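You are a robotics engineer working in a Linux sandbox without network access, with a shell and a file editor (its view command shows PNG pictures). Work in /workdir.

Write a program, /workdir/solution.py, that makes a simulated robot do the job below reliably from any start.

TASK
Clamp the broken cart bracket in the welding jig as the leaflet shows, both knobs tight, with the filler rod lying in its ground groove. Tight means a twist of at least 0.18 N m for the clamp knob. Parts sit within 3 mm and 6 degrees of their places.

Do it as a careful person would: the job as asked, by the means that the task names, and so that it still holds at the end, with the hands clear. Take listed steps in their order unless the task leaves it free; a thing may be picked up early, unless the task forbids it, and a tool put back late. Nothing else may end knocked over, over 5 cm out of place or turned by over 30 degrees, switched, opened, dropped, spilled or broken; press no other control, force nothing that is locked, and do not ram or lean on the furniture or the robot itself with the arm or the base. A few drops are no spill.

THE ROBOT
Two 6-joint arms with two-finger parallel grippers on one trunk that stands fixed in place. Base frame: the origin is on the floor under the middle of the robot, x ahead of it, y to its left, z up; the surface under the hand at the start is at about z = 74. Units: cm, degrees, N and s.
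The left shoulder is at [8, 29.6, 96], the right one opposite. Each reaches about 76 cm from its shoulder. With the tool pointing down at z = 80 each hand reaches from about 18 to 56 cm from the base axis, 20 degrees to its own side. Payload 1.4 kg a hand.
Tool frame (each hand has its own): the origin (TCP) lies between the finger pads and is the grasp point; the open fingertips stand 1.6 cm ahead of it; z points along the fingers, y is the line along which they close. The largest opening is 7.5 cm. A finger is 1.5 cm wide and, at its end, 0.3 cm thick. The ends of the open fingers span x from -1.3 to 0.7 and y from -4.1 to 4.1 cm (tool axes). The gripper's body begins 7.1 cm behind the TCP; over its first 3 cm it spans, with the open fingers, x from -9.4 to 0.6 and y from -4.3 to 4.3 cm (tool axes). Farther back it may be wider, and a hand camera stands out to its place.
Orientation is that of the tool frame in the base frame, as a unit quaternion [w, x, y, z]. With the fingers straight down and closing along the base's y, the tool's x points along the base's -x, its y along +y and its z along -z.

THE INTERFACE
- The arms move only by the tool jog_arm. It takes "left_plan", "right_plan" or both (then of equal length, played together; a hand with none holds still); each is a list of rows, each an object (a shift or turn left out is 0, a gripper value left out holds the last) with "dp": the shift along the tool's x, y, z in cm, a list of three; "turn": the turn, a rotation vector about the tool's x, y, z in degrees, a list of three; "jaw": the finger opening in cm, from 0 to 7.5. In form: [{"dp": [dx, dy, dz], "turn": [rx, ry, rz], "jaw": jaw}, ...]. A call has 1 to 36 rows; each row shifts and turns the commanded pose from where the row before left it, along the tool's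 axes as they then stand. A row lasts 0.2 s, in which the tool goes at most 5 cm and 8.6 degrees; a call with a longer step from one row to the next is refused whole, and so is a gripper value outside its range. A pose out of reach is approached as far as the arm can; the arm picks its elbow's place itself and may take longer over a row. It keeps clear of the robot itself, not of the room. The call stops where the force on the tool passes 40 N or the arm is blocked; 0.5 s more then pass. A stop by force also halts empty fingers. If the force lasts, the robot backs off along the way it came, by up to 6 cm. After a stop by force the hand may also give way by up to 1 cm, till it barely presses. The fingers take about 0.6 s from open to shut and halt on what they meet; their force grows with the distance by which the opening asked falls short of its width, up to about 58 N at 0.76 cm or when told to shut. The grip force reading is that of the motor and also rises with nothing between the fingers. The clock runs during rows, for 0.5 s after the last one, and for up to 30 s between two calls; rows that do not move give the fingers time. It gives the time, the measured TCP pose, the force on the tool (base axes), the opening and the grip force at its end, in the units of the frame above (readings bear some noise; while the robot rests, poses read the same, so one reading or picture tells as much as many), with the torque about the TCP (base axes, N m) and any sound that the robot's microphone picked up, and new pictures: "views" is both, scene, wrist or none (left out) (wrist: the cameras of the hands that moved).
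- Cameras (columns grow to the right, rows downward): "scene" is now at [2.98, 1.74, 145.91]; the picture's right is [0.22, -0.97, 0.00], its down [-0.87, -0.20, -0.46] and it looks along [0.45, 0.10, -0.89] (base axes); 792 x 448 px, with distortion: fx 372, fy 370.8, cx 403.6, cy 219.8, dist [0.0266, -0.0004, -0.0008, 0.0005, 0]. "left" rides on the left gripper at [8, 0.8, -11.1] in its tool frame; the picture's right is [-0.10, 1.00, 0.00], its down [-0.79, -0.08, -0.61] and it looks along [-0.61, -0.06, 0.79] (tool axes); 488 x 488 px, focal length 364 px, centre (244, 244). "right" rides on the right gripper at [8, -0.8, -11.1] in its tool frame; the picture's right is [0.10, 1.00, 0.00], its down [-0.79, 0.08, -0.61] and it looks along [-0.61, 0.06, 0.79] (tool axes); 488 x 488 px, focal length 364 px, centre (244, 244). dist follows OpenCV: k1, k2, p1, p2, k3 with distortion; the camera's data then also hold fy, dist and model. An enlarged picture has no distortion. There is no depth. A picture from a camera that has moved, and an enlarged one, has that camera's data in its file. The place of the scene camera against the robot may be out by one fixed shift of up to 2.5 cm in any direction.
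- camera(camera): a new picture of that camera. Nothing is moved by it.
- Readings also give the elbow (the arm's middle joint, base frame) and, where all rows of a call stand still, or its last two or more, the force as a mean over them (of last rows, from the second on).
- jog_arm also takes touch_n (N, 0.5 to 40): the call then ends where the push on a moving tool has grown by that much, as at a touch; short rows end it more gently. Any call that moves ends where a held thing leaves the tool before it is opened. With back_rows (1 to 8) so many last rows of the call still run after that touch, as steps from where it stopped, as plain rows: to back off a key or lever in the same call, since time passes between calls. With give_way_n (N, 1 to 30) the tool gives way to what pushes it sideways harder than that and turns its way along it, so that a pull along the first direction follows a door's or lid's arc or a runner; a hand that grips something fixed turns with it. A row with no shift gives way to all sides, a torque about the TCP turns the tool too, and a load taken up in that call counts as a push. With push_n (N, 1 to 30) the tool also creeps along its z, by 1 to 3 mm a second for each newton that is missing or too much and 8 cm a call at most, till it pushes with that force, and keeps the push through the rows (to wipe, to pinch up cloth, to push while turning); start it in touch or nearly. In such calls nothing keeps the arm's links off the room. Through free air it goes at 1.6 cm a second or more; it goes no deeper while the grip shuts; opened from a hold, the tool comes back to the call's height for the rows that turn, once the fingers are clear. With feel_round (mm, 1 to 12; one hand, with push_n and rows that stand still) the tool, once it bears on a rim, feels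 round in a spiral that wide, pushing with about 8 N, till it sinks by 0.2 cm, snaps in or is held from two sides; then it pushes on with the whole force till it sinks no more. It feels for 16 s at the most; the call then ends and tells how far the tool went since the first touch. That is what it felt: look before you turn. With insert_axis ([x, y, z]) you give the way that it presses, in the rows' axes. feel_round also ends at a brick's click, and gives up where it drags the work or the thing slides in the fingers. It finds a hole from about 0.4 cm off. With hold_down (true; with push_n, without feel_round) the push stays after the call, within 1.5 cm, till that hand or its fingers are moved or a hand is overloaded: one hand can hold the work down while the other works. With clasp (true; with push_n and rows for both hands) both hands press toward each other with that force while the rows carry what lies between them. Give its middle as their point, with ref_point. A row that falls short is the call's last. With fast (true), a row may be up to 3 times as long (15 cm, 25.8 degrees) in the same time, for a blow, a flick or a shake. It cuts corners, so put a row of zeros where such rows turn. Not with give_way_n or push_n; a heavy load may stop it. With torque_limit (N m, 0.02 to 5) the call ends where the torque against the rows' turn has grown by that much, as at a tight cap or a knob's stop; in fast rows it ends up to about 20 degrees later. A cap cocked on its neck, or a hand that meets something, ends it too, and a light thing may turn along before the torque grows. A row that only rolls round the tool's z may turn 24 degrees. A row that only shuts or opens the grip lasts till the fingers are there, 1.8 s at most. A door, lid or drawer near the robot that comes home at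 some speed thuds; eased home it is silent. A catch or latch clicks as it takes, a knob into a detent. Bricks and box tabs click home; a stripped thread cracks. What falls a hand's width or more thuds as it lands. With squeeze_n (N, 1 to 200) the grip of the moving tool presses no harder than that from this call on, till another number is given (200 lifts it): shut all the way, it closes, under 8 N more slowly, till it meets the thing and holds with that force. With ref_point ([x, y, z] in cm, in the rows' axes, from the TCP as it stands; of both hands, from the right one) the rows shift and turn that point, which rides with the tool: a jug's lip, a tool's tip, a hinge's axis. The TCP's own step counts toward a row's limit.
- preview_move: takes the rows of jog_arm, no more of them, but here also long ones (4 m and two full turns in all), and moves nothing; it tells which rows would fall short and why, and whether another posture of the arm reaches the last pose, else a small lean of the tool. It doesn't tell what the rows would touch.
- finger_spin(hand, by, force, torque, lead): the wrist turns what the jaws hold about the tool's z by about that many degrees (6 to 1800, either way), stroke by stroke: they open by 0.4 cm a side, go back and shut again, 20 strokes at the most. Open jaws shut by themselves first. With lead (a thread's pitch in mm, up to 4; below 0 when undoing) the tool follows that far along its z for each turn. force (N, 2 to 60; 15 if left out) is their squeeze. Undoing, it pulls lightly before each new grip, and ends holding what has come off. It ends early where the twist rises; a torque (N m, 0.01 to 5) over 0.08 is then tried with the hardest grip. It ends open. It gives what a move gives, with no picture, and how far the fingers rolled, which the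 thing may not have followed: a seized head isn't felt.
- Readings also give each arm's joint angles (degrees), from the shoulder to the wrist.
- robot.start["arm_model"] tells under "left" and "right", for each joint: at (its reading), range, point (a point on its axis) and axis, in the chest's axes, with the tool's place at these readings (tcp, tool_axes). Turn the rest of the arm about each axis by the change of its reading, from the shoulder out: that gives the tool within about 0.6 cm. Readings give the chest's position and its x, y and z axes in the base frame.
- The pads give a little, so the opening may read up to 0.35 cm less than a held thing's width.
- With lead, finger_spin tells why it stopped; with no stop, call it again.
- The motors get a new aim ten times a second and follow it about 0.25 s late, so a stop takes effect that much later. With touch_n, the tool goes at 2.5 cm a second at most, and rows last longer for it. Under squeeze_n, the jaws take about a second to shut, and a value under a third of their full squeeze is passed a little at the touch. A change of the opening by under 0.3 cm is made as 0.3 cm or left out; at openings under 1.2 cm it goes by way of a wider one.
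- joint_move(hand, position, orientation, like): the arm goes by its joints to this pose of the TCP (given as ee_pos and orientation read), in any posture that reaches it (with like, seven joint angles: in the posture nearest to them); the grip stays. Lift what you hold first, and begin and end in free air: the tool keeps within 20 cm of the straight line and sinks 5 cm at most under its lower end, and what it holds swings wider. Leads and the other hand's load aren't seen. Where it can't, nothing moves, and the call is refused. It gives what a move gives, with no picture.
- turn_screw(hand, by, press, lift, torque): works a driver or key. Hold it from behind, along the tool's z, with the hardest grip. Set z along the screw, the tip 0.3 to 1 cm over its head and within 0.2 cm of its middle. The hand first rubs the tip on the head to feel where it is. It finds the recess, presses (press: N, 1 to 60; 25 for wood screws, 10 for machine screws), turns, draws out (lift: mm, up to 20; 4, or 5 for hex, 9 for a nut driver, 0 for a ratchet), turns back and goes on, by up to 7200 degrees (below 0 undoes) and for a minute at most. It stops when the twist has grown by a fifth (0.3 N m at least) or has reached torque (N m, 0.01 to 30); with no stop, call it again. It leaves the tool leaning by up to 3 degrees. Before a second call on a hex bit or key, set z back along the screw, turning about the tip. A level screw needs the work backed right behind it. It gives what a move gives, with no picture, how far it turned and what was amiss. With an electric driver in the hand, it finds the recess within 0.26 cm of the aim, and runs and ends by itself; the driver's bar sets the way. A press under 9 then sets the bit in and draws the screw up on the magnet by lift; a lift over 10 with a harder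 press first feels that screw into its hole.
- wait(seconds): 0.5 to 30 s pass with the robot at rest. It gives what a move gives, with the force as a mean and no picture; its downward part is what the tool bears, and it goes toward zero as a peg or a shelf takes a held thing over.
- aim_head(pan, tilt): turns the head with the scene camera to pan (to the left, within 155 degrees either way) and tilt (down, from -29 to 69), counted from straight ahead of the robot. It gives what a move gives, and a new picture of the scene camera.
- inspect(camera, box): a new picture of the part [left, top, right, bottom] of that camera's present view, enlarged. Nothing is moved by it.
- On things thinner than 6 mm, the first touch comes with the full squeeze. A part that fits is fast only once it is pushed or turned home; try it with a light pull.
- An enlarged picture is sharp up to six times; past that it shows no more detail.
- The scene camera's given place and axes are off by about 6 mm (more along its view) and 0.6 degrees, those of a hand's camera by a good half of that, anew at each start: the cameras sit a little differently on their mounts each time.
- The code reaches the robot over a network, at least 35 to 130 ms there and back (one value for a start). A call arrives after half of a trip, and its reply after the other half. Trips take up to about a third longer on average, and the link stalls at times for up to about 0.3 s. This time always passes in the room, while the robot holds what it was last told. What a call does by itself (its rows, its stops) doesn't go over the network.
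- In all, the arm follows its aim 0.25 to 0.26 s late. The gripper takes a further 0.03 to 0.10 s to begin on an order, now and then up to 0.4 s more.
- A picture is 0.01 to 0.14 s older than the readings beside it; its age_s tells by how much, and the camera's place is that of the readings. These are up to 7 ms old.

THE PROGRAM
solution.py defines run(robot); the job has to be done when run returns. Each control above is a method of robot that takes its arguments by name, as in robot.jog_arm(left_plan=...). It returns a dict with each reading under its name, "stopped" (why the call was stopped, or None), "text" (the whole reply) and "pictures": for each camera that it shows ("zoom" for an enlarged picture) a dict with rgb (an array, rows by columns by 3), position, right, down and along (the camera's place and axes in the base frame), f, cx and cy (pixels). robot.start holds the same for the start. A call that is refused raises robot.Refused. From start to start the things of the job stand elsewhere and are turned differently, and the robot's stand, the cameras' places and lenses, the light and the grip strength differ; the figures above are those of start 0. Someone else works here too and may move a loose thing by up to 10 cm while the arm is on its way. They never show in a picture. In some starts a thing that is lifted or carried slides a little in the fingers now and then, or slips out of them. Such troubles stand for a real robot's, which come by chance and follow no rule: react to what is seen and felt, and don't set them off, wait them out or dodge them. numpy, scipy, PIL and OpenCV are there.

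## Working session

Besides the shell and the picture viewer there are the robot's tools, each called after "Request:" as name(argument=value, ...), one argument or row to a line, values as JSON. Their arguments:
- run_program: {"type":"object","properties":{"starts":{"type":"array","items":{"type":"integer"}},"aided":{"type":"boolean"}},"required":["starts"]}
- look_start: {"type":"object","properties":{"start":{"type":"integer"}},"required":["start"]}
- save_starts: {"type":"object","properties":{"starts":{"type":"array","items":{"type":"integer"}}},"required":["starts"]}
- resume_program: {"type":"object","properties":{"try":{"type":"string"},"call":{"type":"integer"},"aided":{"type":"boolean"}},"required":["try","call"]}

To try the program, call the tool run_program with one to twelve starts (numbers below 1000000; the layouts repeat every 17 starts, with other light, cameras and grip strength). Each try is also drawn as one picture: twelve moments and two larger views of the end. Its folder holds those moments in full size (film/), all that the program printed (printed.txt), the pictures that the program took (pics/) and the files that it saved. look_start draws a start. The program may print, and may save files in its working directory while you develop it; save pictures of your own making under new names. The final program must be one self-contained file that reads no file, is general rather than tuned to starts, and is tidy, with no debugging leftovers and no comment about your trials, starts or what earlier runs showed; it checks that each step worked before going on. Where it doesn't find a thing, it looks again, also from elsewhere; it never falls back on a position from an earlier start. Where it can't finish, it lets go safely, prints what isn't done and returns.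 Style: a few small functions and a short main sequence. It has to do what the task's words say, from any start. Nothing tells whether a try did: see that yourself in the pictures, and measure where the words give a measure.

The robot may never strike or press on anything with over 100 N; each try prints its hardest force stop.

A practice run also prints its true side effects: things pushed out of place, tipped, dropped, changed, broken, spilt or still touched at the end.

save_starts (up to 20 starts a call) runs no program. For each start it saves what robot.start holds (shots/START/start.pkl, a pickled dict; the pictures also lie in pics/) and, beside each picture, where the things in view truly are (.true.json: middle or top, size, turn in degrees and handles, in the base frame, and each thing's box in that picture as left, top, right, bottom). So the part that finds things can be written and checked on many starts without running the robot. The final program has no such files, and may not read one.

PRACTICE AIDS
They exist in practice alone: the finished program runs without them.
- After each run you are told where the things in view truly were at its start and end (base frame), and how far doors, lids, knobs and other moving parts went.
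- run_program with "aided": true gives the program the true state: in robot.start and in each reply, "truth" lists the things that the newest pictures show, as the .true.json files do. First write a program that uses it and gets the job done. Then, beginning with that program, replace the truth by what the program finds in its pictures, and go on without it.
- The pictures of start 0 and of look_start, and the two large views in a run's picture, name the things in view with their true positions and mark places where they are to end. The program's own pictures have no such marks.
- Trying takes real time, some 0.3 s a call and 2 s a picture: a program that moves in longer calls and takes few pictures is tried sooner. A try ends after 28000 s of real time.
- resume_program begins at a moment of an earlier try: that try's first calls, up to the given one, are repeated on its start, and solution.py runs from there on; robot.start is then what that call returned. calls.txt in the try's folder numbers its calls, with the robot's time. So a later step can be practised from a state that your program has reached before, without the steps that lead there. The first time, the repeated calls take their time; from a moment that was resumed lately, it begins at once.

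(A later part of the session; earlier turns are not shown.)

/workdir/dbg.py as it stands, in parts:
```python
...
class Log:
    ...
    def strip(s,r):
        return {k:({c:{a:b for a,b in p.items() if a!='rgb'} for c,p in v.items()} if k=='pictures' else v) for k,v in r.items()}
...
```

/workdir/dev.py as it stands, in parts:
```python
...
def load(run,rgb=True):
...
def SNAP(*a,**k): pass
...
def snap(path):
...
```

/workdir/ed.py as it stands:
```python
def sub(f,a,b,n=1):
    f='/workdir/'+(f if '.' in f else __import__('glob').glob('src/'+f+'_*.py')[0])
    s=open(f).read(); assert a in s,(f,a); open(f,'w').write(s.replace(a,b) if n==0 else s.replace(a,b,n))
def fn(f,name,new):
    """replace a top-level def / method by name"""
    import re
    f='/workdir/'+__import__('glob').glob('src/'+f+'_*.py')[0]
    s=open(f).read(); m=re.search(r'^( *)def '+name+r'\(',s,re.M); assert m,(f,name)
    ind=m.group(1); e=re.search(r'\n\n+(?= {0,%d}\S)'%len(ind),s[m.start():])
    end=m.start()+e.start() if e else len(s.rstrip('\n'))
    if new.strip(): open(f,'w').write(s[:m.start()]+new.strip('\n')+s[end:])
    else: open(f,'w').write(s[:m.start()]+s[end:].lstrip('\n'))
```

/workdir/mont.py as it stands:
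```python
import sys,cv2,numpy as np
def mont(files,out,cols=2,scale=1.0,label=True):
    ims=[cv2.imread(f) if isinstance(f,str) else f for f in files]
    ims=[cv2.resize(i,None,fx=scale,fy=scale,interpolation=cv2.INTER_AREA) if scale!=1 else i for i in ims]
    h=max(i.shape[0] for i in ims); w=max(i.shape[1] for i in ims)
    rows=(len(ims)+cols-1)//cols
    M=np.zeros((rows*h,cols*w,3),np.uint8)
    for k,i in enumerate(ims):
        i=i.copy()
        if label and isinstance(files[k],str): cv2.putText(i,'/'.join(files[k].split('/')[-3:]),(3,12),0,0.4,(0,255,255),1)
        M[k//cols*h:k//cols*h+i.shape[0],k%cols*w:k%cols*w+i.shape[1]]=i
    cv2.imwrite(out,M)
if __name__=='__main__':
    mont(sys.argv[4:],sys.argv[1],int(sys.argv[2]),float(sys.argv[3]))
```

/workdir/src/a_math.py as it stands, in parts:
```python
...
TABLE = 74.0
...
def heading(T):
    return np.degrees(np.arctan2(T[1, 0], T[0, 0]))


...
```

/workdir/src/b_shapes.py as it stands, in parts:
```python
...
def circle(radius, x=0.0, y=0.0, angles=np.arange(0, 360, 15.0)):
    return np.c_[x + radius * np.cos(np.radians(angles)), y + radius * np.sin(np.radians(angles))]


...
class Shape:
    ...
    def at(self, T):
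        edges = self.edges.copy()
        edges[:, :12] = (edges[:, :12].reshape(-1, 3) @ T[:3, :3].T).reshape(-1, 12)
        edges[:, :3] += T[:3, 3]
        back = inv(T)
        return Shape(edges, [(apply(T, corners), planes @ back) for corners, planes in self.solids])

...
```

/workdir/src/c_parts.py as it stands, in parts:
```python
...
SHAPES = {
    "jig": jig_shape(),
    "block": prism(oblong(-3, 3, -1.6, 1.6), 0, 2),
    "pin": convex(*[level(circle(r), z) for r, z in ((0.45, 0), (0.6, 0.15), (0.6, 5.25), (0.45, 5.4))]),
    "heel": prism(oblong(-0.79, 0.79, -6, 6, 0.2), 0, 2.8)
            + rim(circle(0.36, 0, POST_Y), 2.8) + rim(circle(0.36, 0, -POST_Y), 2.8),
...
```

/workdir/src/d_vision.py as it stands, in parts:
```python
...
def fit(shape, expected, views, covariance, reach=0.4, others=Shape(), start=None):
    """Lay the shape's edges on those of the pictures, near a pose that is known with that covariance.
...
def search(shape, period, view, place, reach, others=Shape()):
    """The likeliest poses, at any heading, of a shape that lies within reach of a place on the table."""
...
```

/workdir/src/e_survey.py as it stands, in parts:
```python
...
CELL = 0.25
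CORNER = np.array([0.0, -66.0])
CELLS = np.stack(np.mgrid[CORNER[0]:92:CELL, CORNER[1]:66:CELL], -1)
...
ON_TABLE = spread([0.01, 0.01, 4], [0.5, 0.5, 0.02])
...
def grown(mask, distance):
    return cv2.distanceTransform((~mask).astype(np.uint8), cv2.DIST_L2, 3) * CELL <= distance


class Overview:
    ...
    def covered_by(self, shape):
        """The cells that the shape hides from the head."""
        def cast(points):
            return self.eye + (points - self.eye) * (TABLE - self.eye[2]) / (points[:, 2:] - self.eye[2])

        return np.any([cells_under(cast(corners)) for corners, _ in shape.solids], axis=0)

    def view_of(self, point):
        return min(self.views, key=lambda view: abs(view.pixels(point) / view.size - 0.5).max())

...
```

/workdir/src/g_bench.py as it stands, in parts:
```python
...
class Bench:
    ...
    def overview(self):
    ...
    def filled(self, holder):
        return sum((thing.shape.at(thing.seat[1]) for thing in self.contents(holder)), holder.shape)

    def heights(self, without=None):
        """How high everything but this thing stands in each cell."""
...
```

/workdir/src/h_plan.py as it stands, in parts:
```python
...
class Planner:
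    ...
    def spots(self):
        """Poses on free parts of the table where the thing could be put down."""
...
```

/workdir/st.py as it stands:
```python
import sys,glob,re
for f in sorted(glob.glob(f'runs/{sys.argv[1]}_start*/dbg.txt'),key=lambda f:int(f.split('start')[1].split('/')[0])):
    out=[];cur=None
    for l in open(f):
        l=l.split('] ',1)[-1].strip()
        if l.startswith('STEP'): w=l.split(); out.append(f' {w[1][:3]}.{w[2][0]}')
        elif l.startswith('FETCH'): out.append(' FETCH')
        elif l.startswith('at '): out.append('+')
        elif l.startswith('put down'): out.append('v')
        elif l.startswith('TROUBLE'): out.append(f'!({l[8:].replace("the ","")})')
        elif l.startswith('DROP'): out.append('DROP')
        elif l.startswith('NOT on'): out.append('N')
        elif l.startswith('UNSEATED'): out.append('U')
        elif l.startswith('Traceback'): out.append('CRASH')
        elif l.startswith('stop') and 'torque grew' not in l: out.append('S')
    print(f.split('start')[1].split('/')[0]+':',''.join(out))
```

View /workdir/v/a.png

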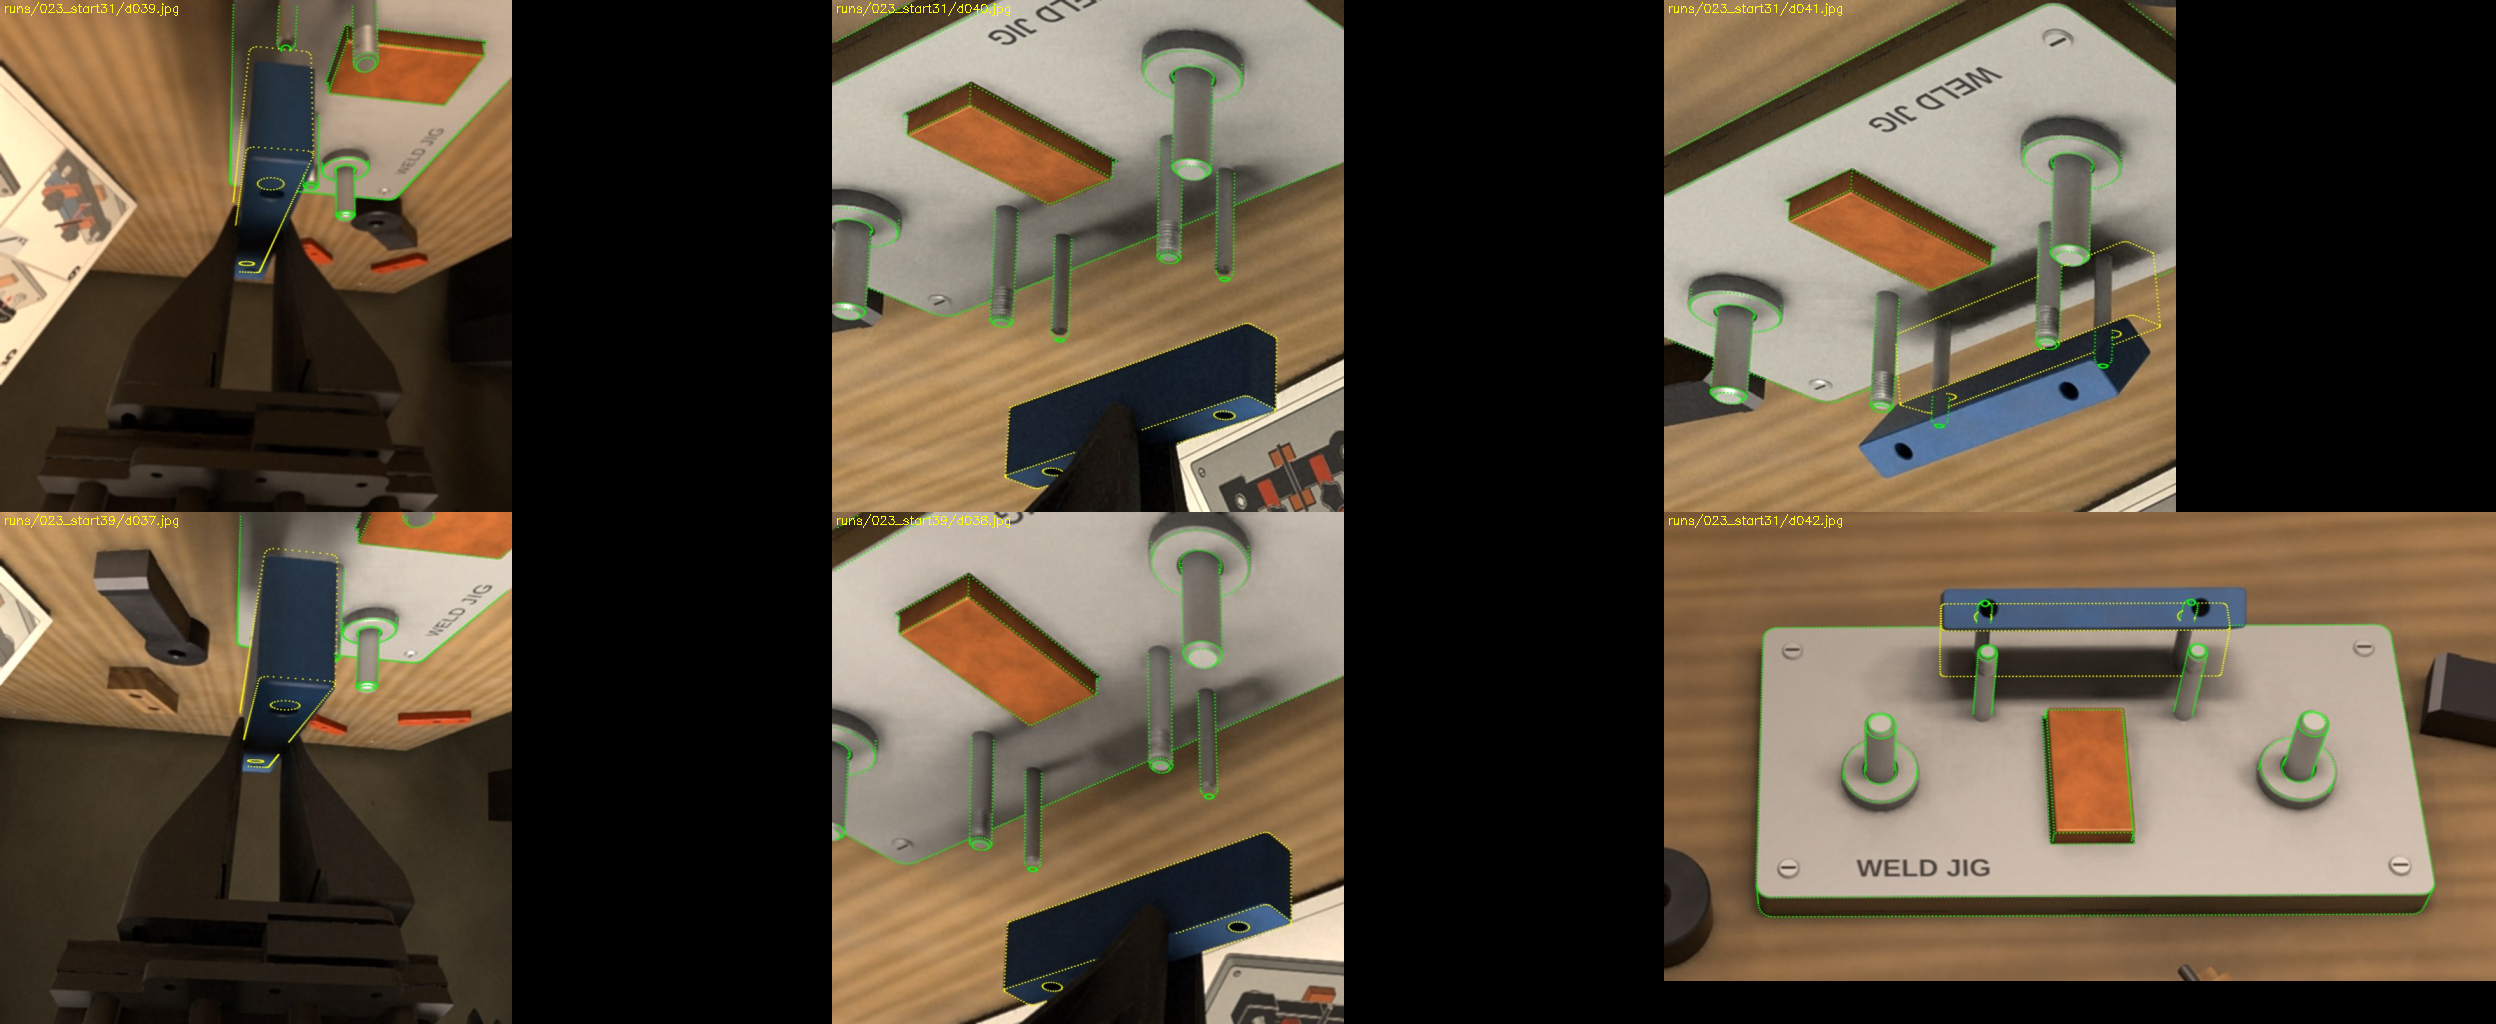

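```bash
cd /workdir && cat > st2.py <<'E'
import sys,glob,re,numpy as np
np.set_printoptions(precision=2,suppress=True,linewidth=170)
D={}
for f in sorted(glob.glob(f'runs/{sys.argv[1]}_start*/dbg.txt')):
    for l in open(f):
        l=l.split('] ',1)[-1].strip(); w=l.replace('[',' ').replace(']',' ').split()
        if l.startswith('STEP'): k=w[1]
        if w and w[0]==sys.argv[2]: D.setdefault(k,[]).append([float(x) for x in w[1:7]])
for k,v in D.items():
    v=np.array(v); v=v[abs(v[:,5])<1.5]; print(k,len(v),'mean',v.mean(0),'sd',v.std(0),'max',abs(v).max(0))
E
python3 st2.py 023 down; python3 st2.py 023 at; grep -B12 -m1 "out of reach" runs/023_start49/dbg.txt | cut -c1-150|tail -7;  grep  "found" runs/023_start49/dbg.txt | cut -c1-150; grep "STEP round" runs/023_start23/dbg.txt | head -1; python3 -c "
import json;d=json.load(open('shots/5/pics/000_scene.true.json'));print((d['things'] if isinstance(d,dict) else d)[1])"
```

```text
block 12 mean [ 1.34 -0.91  0.46 -0.11 -0.03  0.29] sd [0.26 0.28 0.28 0.05 0.01 0.13] max [1.9  1.51 0.83 0.18 0.05 0.66]
pin 21 mean [-0.19 -0.02 -0.02  0.03  0.    0.02] sd [0.37 0.22 0.75 0.03 0.03 0.03] max [0.97 0.53 1.89 0.07 0.12 0.12]
heel 8 mean [ 0.14  0.32 -0.15 -0.   -0.   -0.02] sd [0.14 0.36 0.23 0.02 0.05 0.1 ] max [0.36 0.93 0.56 0.04 0.1  0.24]
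round 7 mean [ 0.   -0.08  0.1  -0.   -0.04  0.15] sd [0.17 0.34 0.18 0.04 0.07 0.07] max [0.29 0.65 0.36 0.05 0.11 0.22]
square 7 mean [ 0.   -0.2  -0.02  0.02  0.03  0.07] sd [0.15 0.31 0.3  0.02 0.03 0.05] max [0.19 0.53 0.5  0.05 0.06 0.15]
strap 12 mean [-0.02 -0.05 -0.03  0.03 -0.    0.04] sd [0.29 0.24 0.23 0.04 0.04 0.05] max [0.7  0.45 0.67 0.1  0.1  0.18]
rod 6 mean [-0.11 -0.   -0.02 -0.01 -0.01 -0.07] sd [0.2  0.12 0.12 0.03 0.03 0.05] max [0.48 0.15 0.19 0.07 0.07 0.14]
block 12 mean [ 1.44 -0.84  0.45 -0.11 -0.03 -0.53] sd [0.25 0.26 0.27 0.05 0.02 0.12] max [1.93 1.36 0.82 0.17 0.08 0.67]
pin 24 mean [-0.11 -0.04  0.03  0.01  0.01 -0.55] sd [0.27 0.19 0.67 0.04 0.03 0.2 ] max [0.65 0.34 1.86 0.12 0.08 0.81]
heel 9 mean [ 0.06 -0.03  0.01  0.05 -0.02 -0.46] sd [0.12 0.19 0.08 0.05 0.04 0.1 ] max [0.22 0.39 0.13 0.16 0.08 0.6 ]
round 7 mean [ 0.21  0.01 -0.01 -0.   -0.01 -0.59] sd [0.32 0.2  0.11 0.04 0.04 0.1 ] max [0.7  0.29 0.2  0.08 0.07 0.68]
square 7 mean [ 0.13 -0.17  0.01  0.02  0.01 -0.5 ] sd [0.15 0.29 0.24 0.05 0.03 0.09] max [0.43 0.51 0.41 0.09 0.06 0.62]
strap 16 mean [-0.   -0.24  0.08  0.07  0.06 -0.22] sd [0.23 0.59 0.23 0.12 0.1  0.8 ] max [0.47 1.59 0.52 0.31 0.3  1.42]
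knob 12 mean [ 0.05  0.06  0.14 -0.02 -0.01 -0.12] sd [0.27 0.23 0.72 0.04 0.03 0.04] max [0.52 0.48 1.2  0.11 0.07 0.19]
rod 6 mean [-0.14  0.01 -0.02 -0.01 -0.02  0.03] sd [0.19 0.12 0.12 0.03 0.04 0.05] max [0.47 0.16 0.19 0.07 0.07 0.1 ]
[77 147s]       corner [ 1.15 -1.01  0.22  0.24  0.27  0.21] [ 1.  -1.  -3.5]
[78 148s]       at [ 1.48 -0.81  0.6  -0.12 -0.02 -0.43]
[79 149s]       sink 0.63 [-0.11 -0.   -0.03 -0.06 -0.02 -0.31] [0.  0.4 0. ] [-0.05  0.04 -0.03]
[80 149s]       down [ 1.36 -0.93  0.61 -0.12 -0.02  0.27]
[85 154s] SEATED block 0.89 [-0.2  -0.01  0.02 -0.04 -0.02  0.11] d021 d022
[89 161s] STEP pin left inf [  93.18  -47.39   79.48 -179.81  -30.      0.  ] [ 44.3  -15.81  79.38   0.05 -30.     0.  ]
[89 161s] TROUBLE the pin is out of reach
[48 60s]    found block 0.83 (array([38.5 , 21.75]), 84)
[48 62s]    found heel 0.92 (array([ 29.37, -32.96]), 103)
[48 65s]    found strap 0.93 (array([31.06, 10.77]), -81)
[48 67s]    found strap 0.93 (array([44.86, 12.22]), 31)
[48 78s]    found round 0.89 (array([29.47,  2.45]), 13)
[48 90s]    found square 0.87 (array([ 26.78, -44.07]), 104)
[48 93s]    found knob 0.74 (array([ 31.01, -10.97]), 1)
[48 95s]    found knob 0.69 (array([ 53.36, -33.67]), 25)
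[48 103s]    found pin block 0.65 (array([ 93.59, -45.14]), 180)
[48 112s]    found rod rest 0.78 (array([ 27.8 , -18.83]), 22)
[186 272s] STEP round left inf [ 55.23  40.29  76.17  27.64 -30.    -0.  ] [ 42.52   1.04  78.52  90.19 -30.    -0.  ]
{'name': 'heel bar', 'centre': [57.4, -0.5, 75.4], 'size': [12.0, 1.6, 2.8], 'yaw': 73.0, 'tilt': 0, 'foot_top_z': [74.0, 76.8]}
```

```bash
cd /workdir
cat > t12.py <<'E'
from dev import *
import dev
L=load('023_start49',False)
n=[i for i,e in enumerate(L) if e[0]=='inspect' and i>40][:4]
b,=snap(sorted(glob.glob('runs/023_start49/snap_*plan*'))[0])[:1]
b.robot.n=n[0]; ov=b.overview()
im=np.zeros((*CELLS.shape[:2],3),np.uint8); im[ov.bare]=(60,120,60)
taken=ov.covered_by(SHAPES['jig'].at(b.jig))
for s in ov.spots(~ov.bare&~grown(taken,.4),2): cv2.circle(im,tuple(((s-CORNER)/CELL).astype(int)[::-1].tolist()),4,(0,0,255),-1)
h=[t for t in b.things if t.kind=='pin block'][0]
for sh in (h.shape,b.filled(h)):
  for p in ((59,22),(91,-45)):
    v=ov.view_of(np.r_[p,TABLE]); print(p,[(round(fit(sh,T,ov.views,ON_TABLE)[1],2),T[:2,3],round(heading(T))) for _,T in search(sh,180,v,np.array(p),3.2)[:2]])
b2,=snap(sorted(glob.glob('runs/023_start23/snap_*plan*'))[-1])[:1]
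H=b2.heights(); im2=cv2.applyColorMap(np.clip((H-TABLE)*30,0,255).astype(np.uint8),cv2.COLORMAP_JET)
mont([im[::-1,::-1].copy(),im2[::-1,::-1].copy(),cv2.resize(cv2.imread(L[n[0]][2]['pictures']['zoom']['file']),None,fx=.66,fy=.66),cv2.resize(cv2.imread('runs/023_start23/pics/001_scene.png'),None,fx=.66,fy=.66)],'v/a.png',2)
E
python3 t12.py
```

```text
(59, 22) [(np.float64(0.65), array([59.35, 22.79]), 18), (np.float64(0.65), array([59.35, 22.98]), 24)]
(91, -45) [(np.float64(0.64), array([ 93.63, -42.37]), 0), (np.float64(0.64), array([ 93.63, -42.37]), 172)]
(59, 22) [(np.float64(0.68), array([59.41, 22.8 ]), 21), (np.float64(0.68), array([59.41, 22.8 ]), 15)]
(91, -45) [(np.float64(0.38), array([ 90.86, -44.28]), 0), (np.float64(0.37), array([ 90.86, -43.37]), 173)][ WARN:0@1.542] global loadsave.cpp:275 findDecoder imread_('runs/023_start23/pics/001_scene.png'): can't open/read file: check file path/integrity
Traceback (most recent call last):
  File "/workdir/t12.py", line 16, in <module>
    mont([im[::-1,::-1].copy(),im2[::-1,::-1].copy(),cv2.resize(cv2.imread(L[n[0]][2]['pictures']['zoom']['file']),None,fx=.66,fy=.66),cv2.resize(cv2.imread('runs/023_start23/pics/001_scene.png'),None,fx=.66,fy=.66)],'v/a.png',2)
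                                                                                                                                       ~~~~~~~~~~^^^^^^^^^^^^^^^^^^^^^^^^^^^^^^^^^^^^^^^^^^^^^^^^^^^^^^^^^^^^^^^^^^^^^^
cv2.error: OpenCV(4.12.0) /io/opencv/modules/imgproc/src/resize.cpp:4208: error: (-215:Assertion failed) !ssize.empty() in function 'resize'
```

View /workdir/v/a.png

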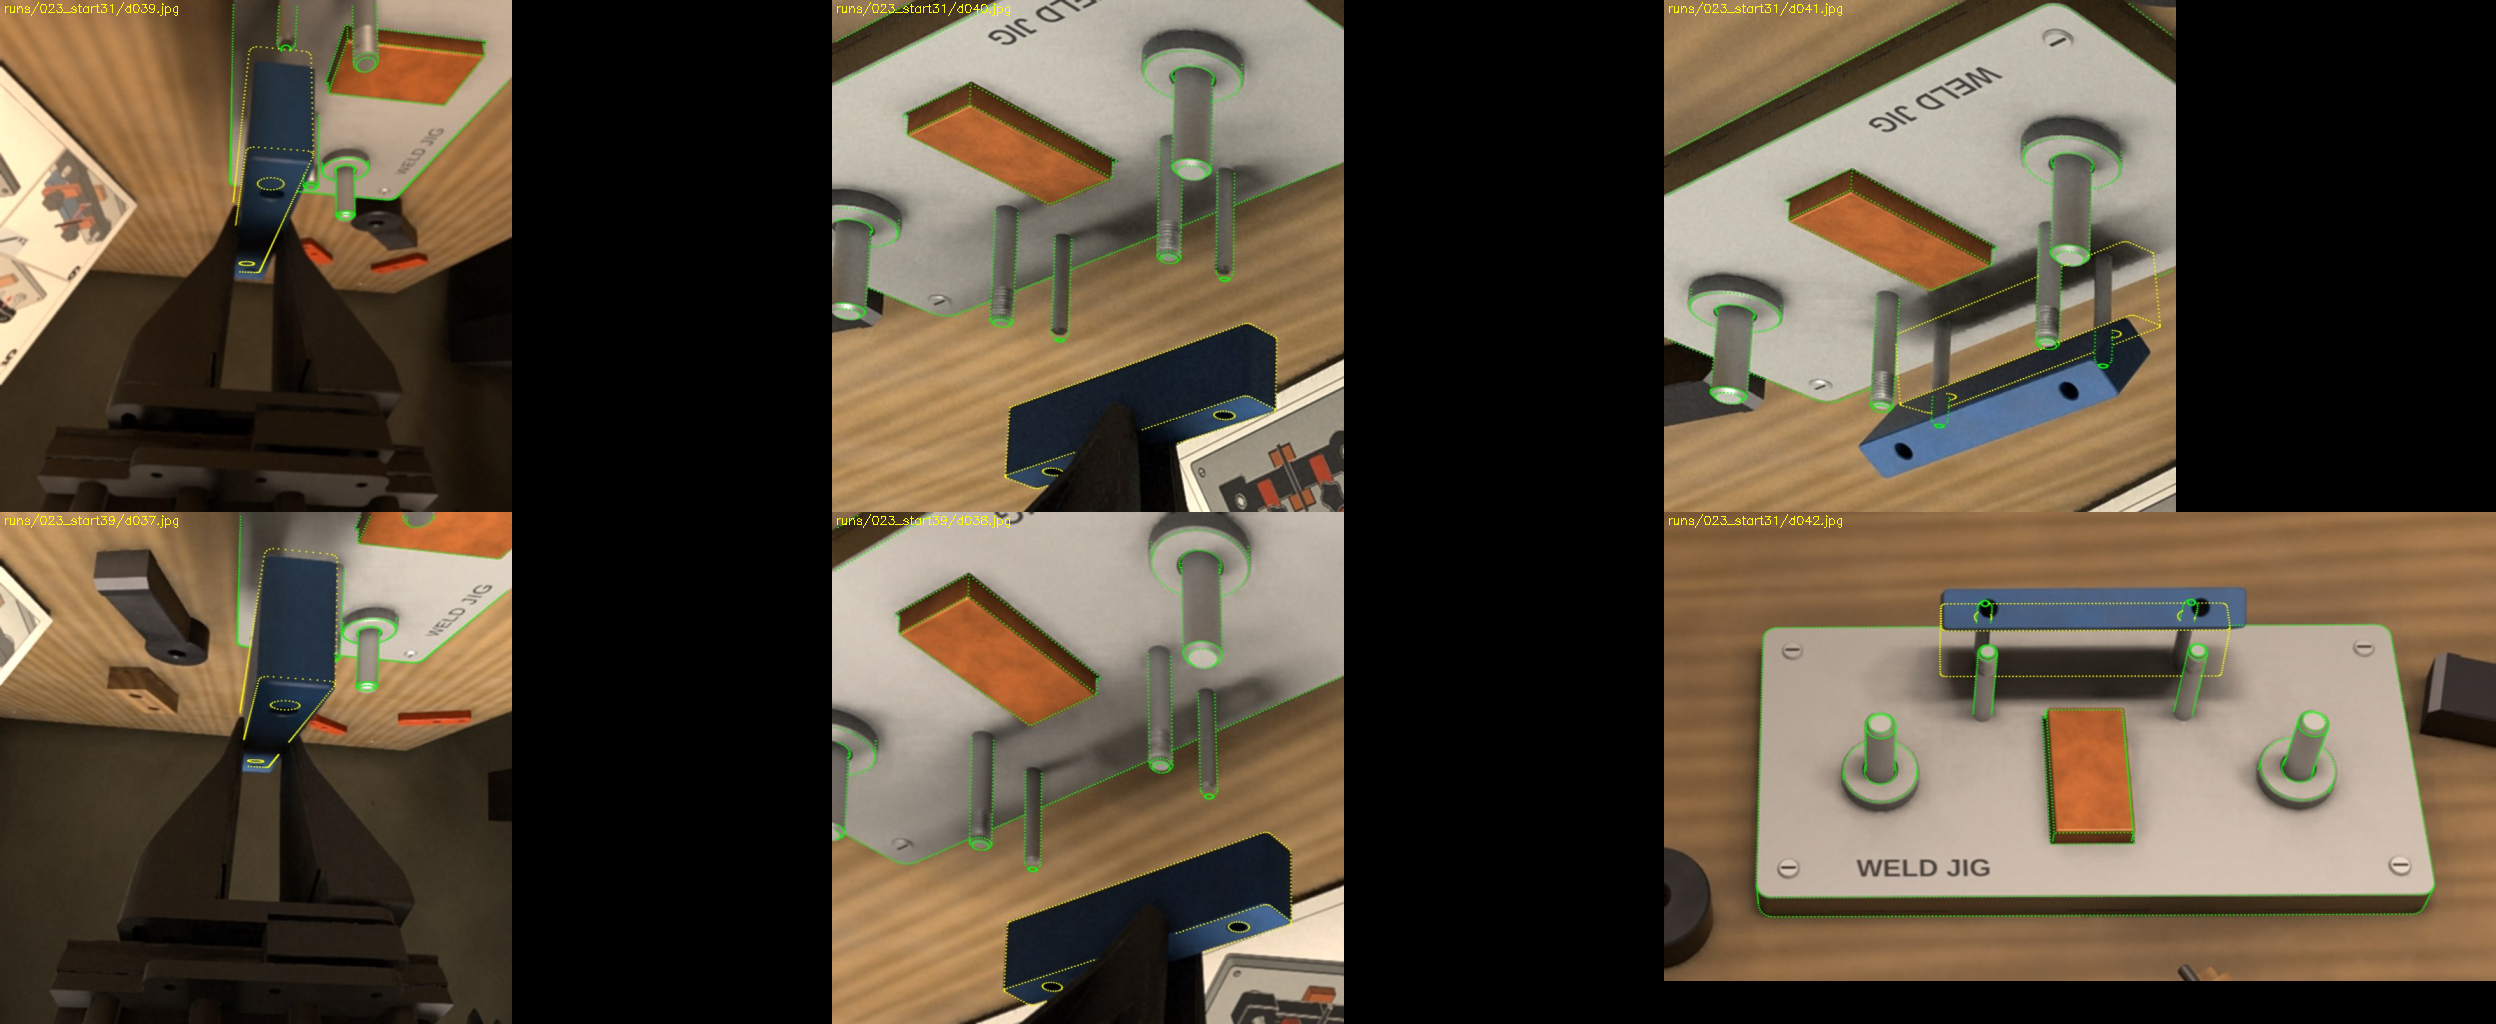

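```bash
cd /workdir && ls && wc -l src/*
```

```text
build.py
dbg.py
dev.py
ed.py
mont.py
old
pics
res.py
runs
shots
solution.py
src
st.py
st2.py
start0
t1.py
t10.py
t11.py
t12.py
t2.py
t3.py
t4.py
t5.py
t6.py
t7.py
t8.py
t9.py
v
x1.py
x2.py
x3.py
x4.py
x5.py
   91 src/a_math.py
   97 src/b_shapes.py
  115 src/c_parts.py
  157 src/d_vision.py
   85 src/e_survey.py
  178 src/f_arm.py
  137 src/g_bench.py
  135 src/h_plan.py
  176 src/i_handle.py
   63 src/j_knob.py
   92 src/k_main.py
 1326 total
```

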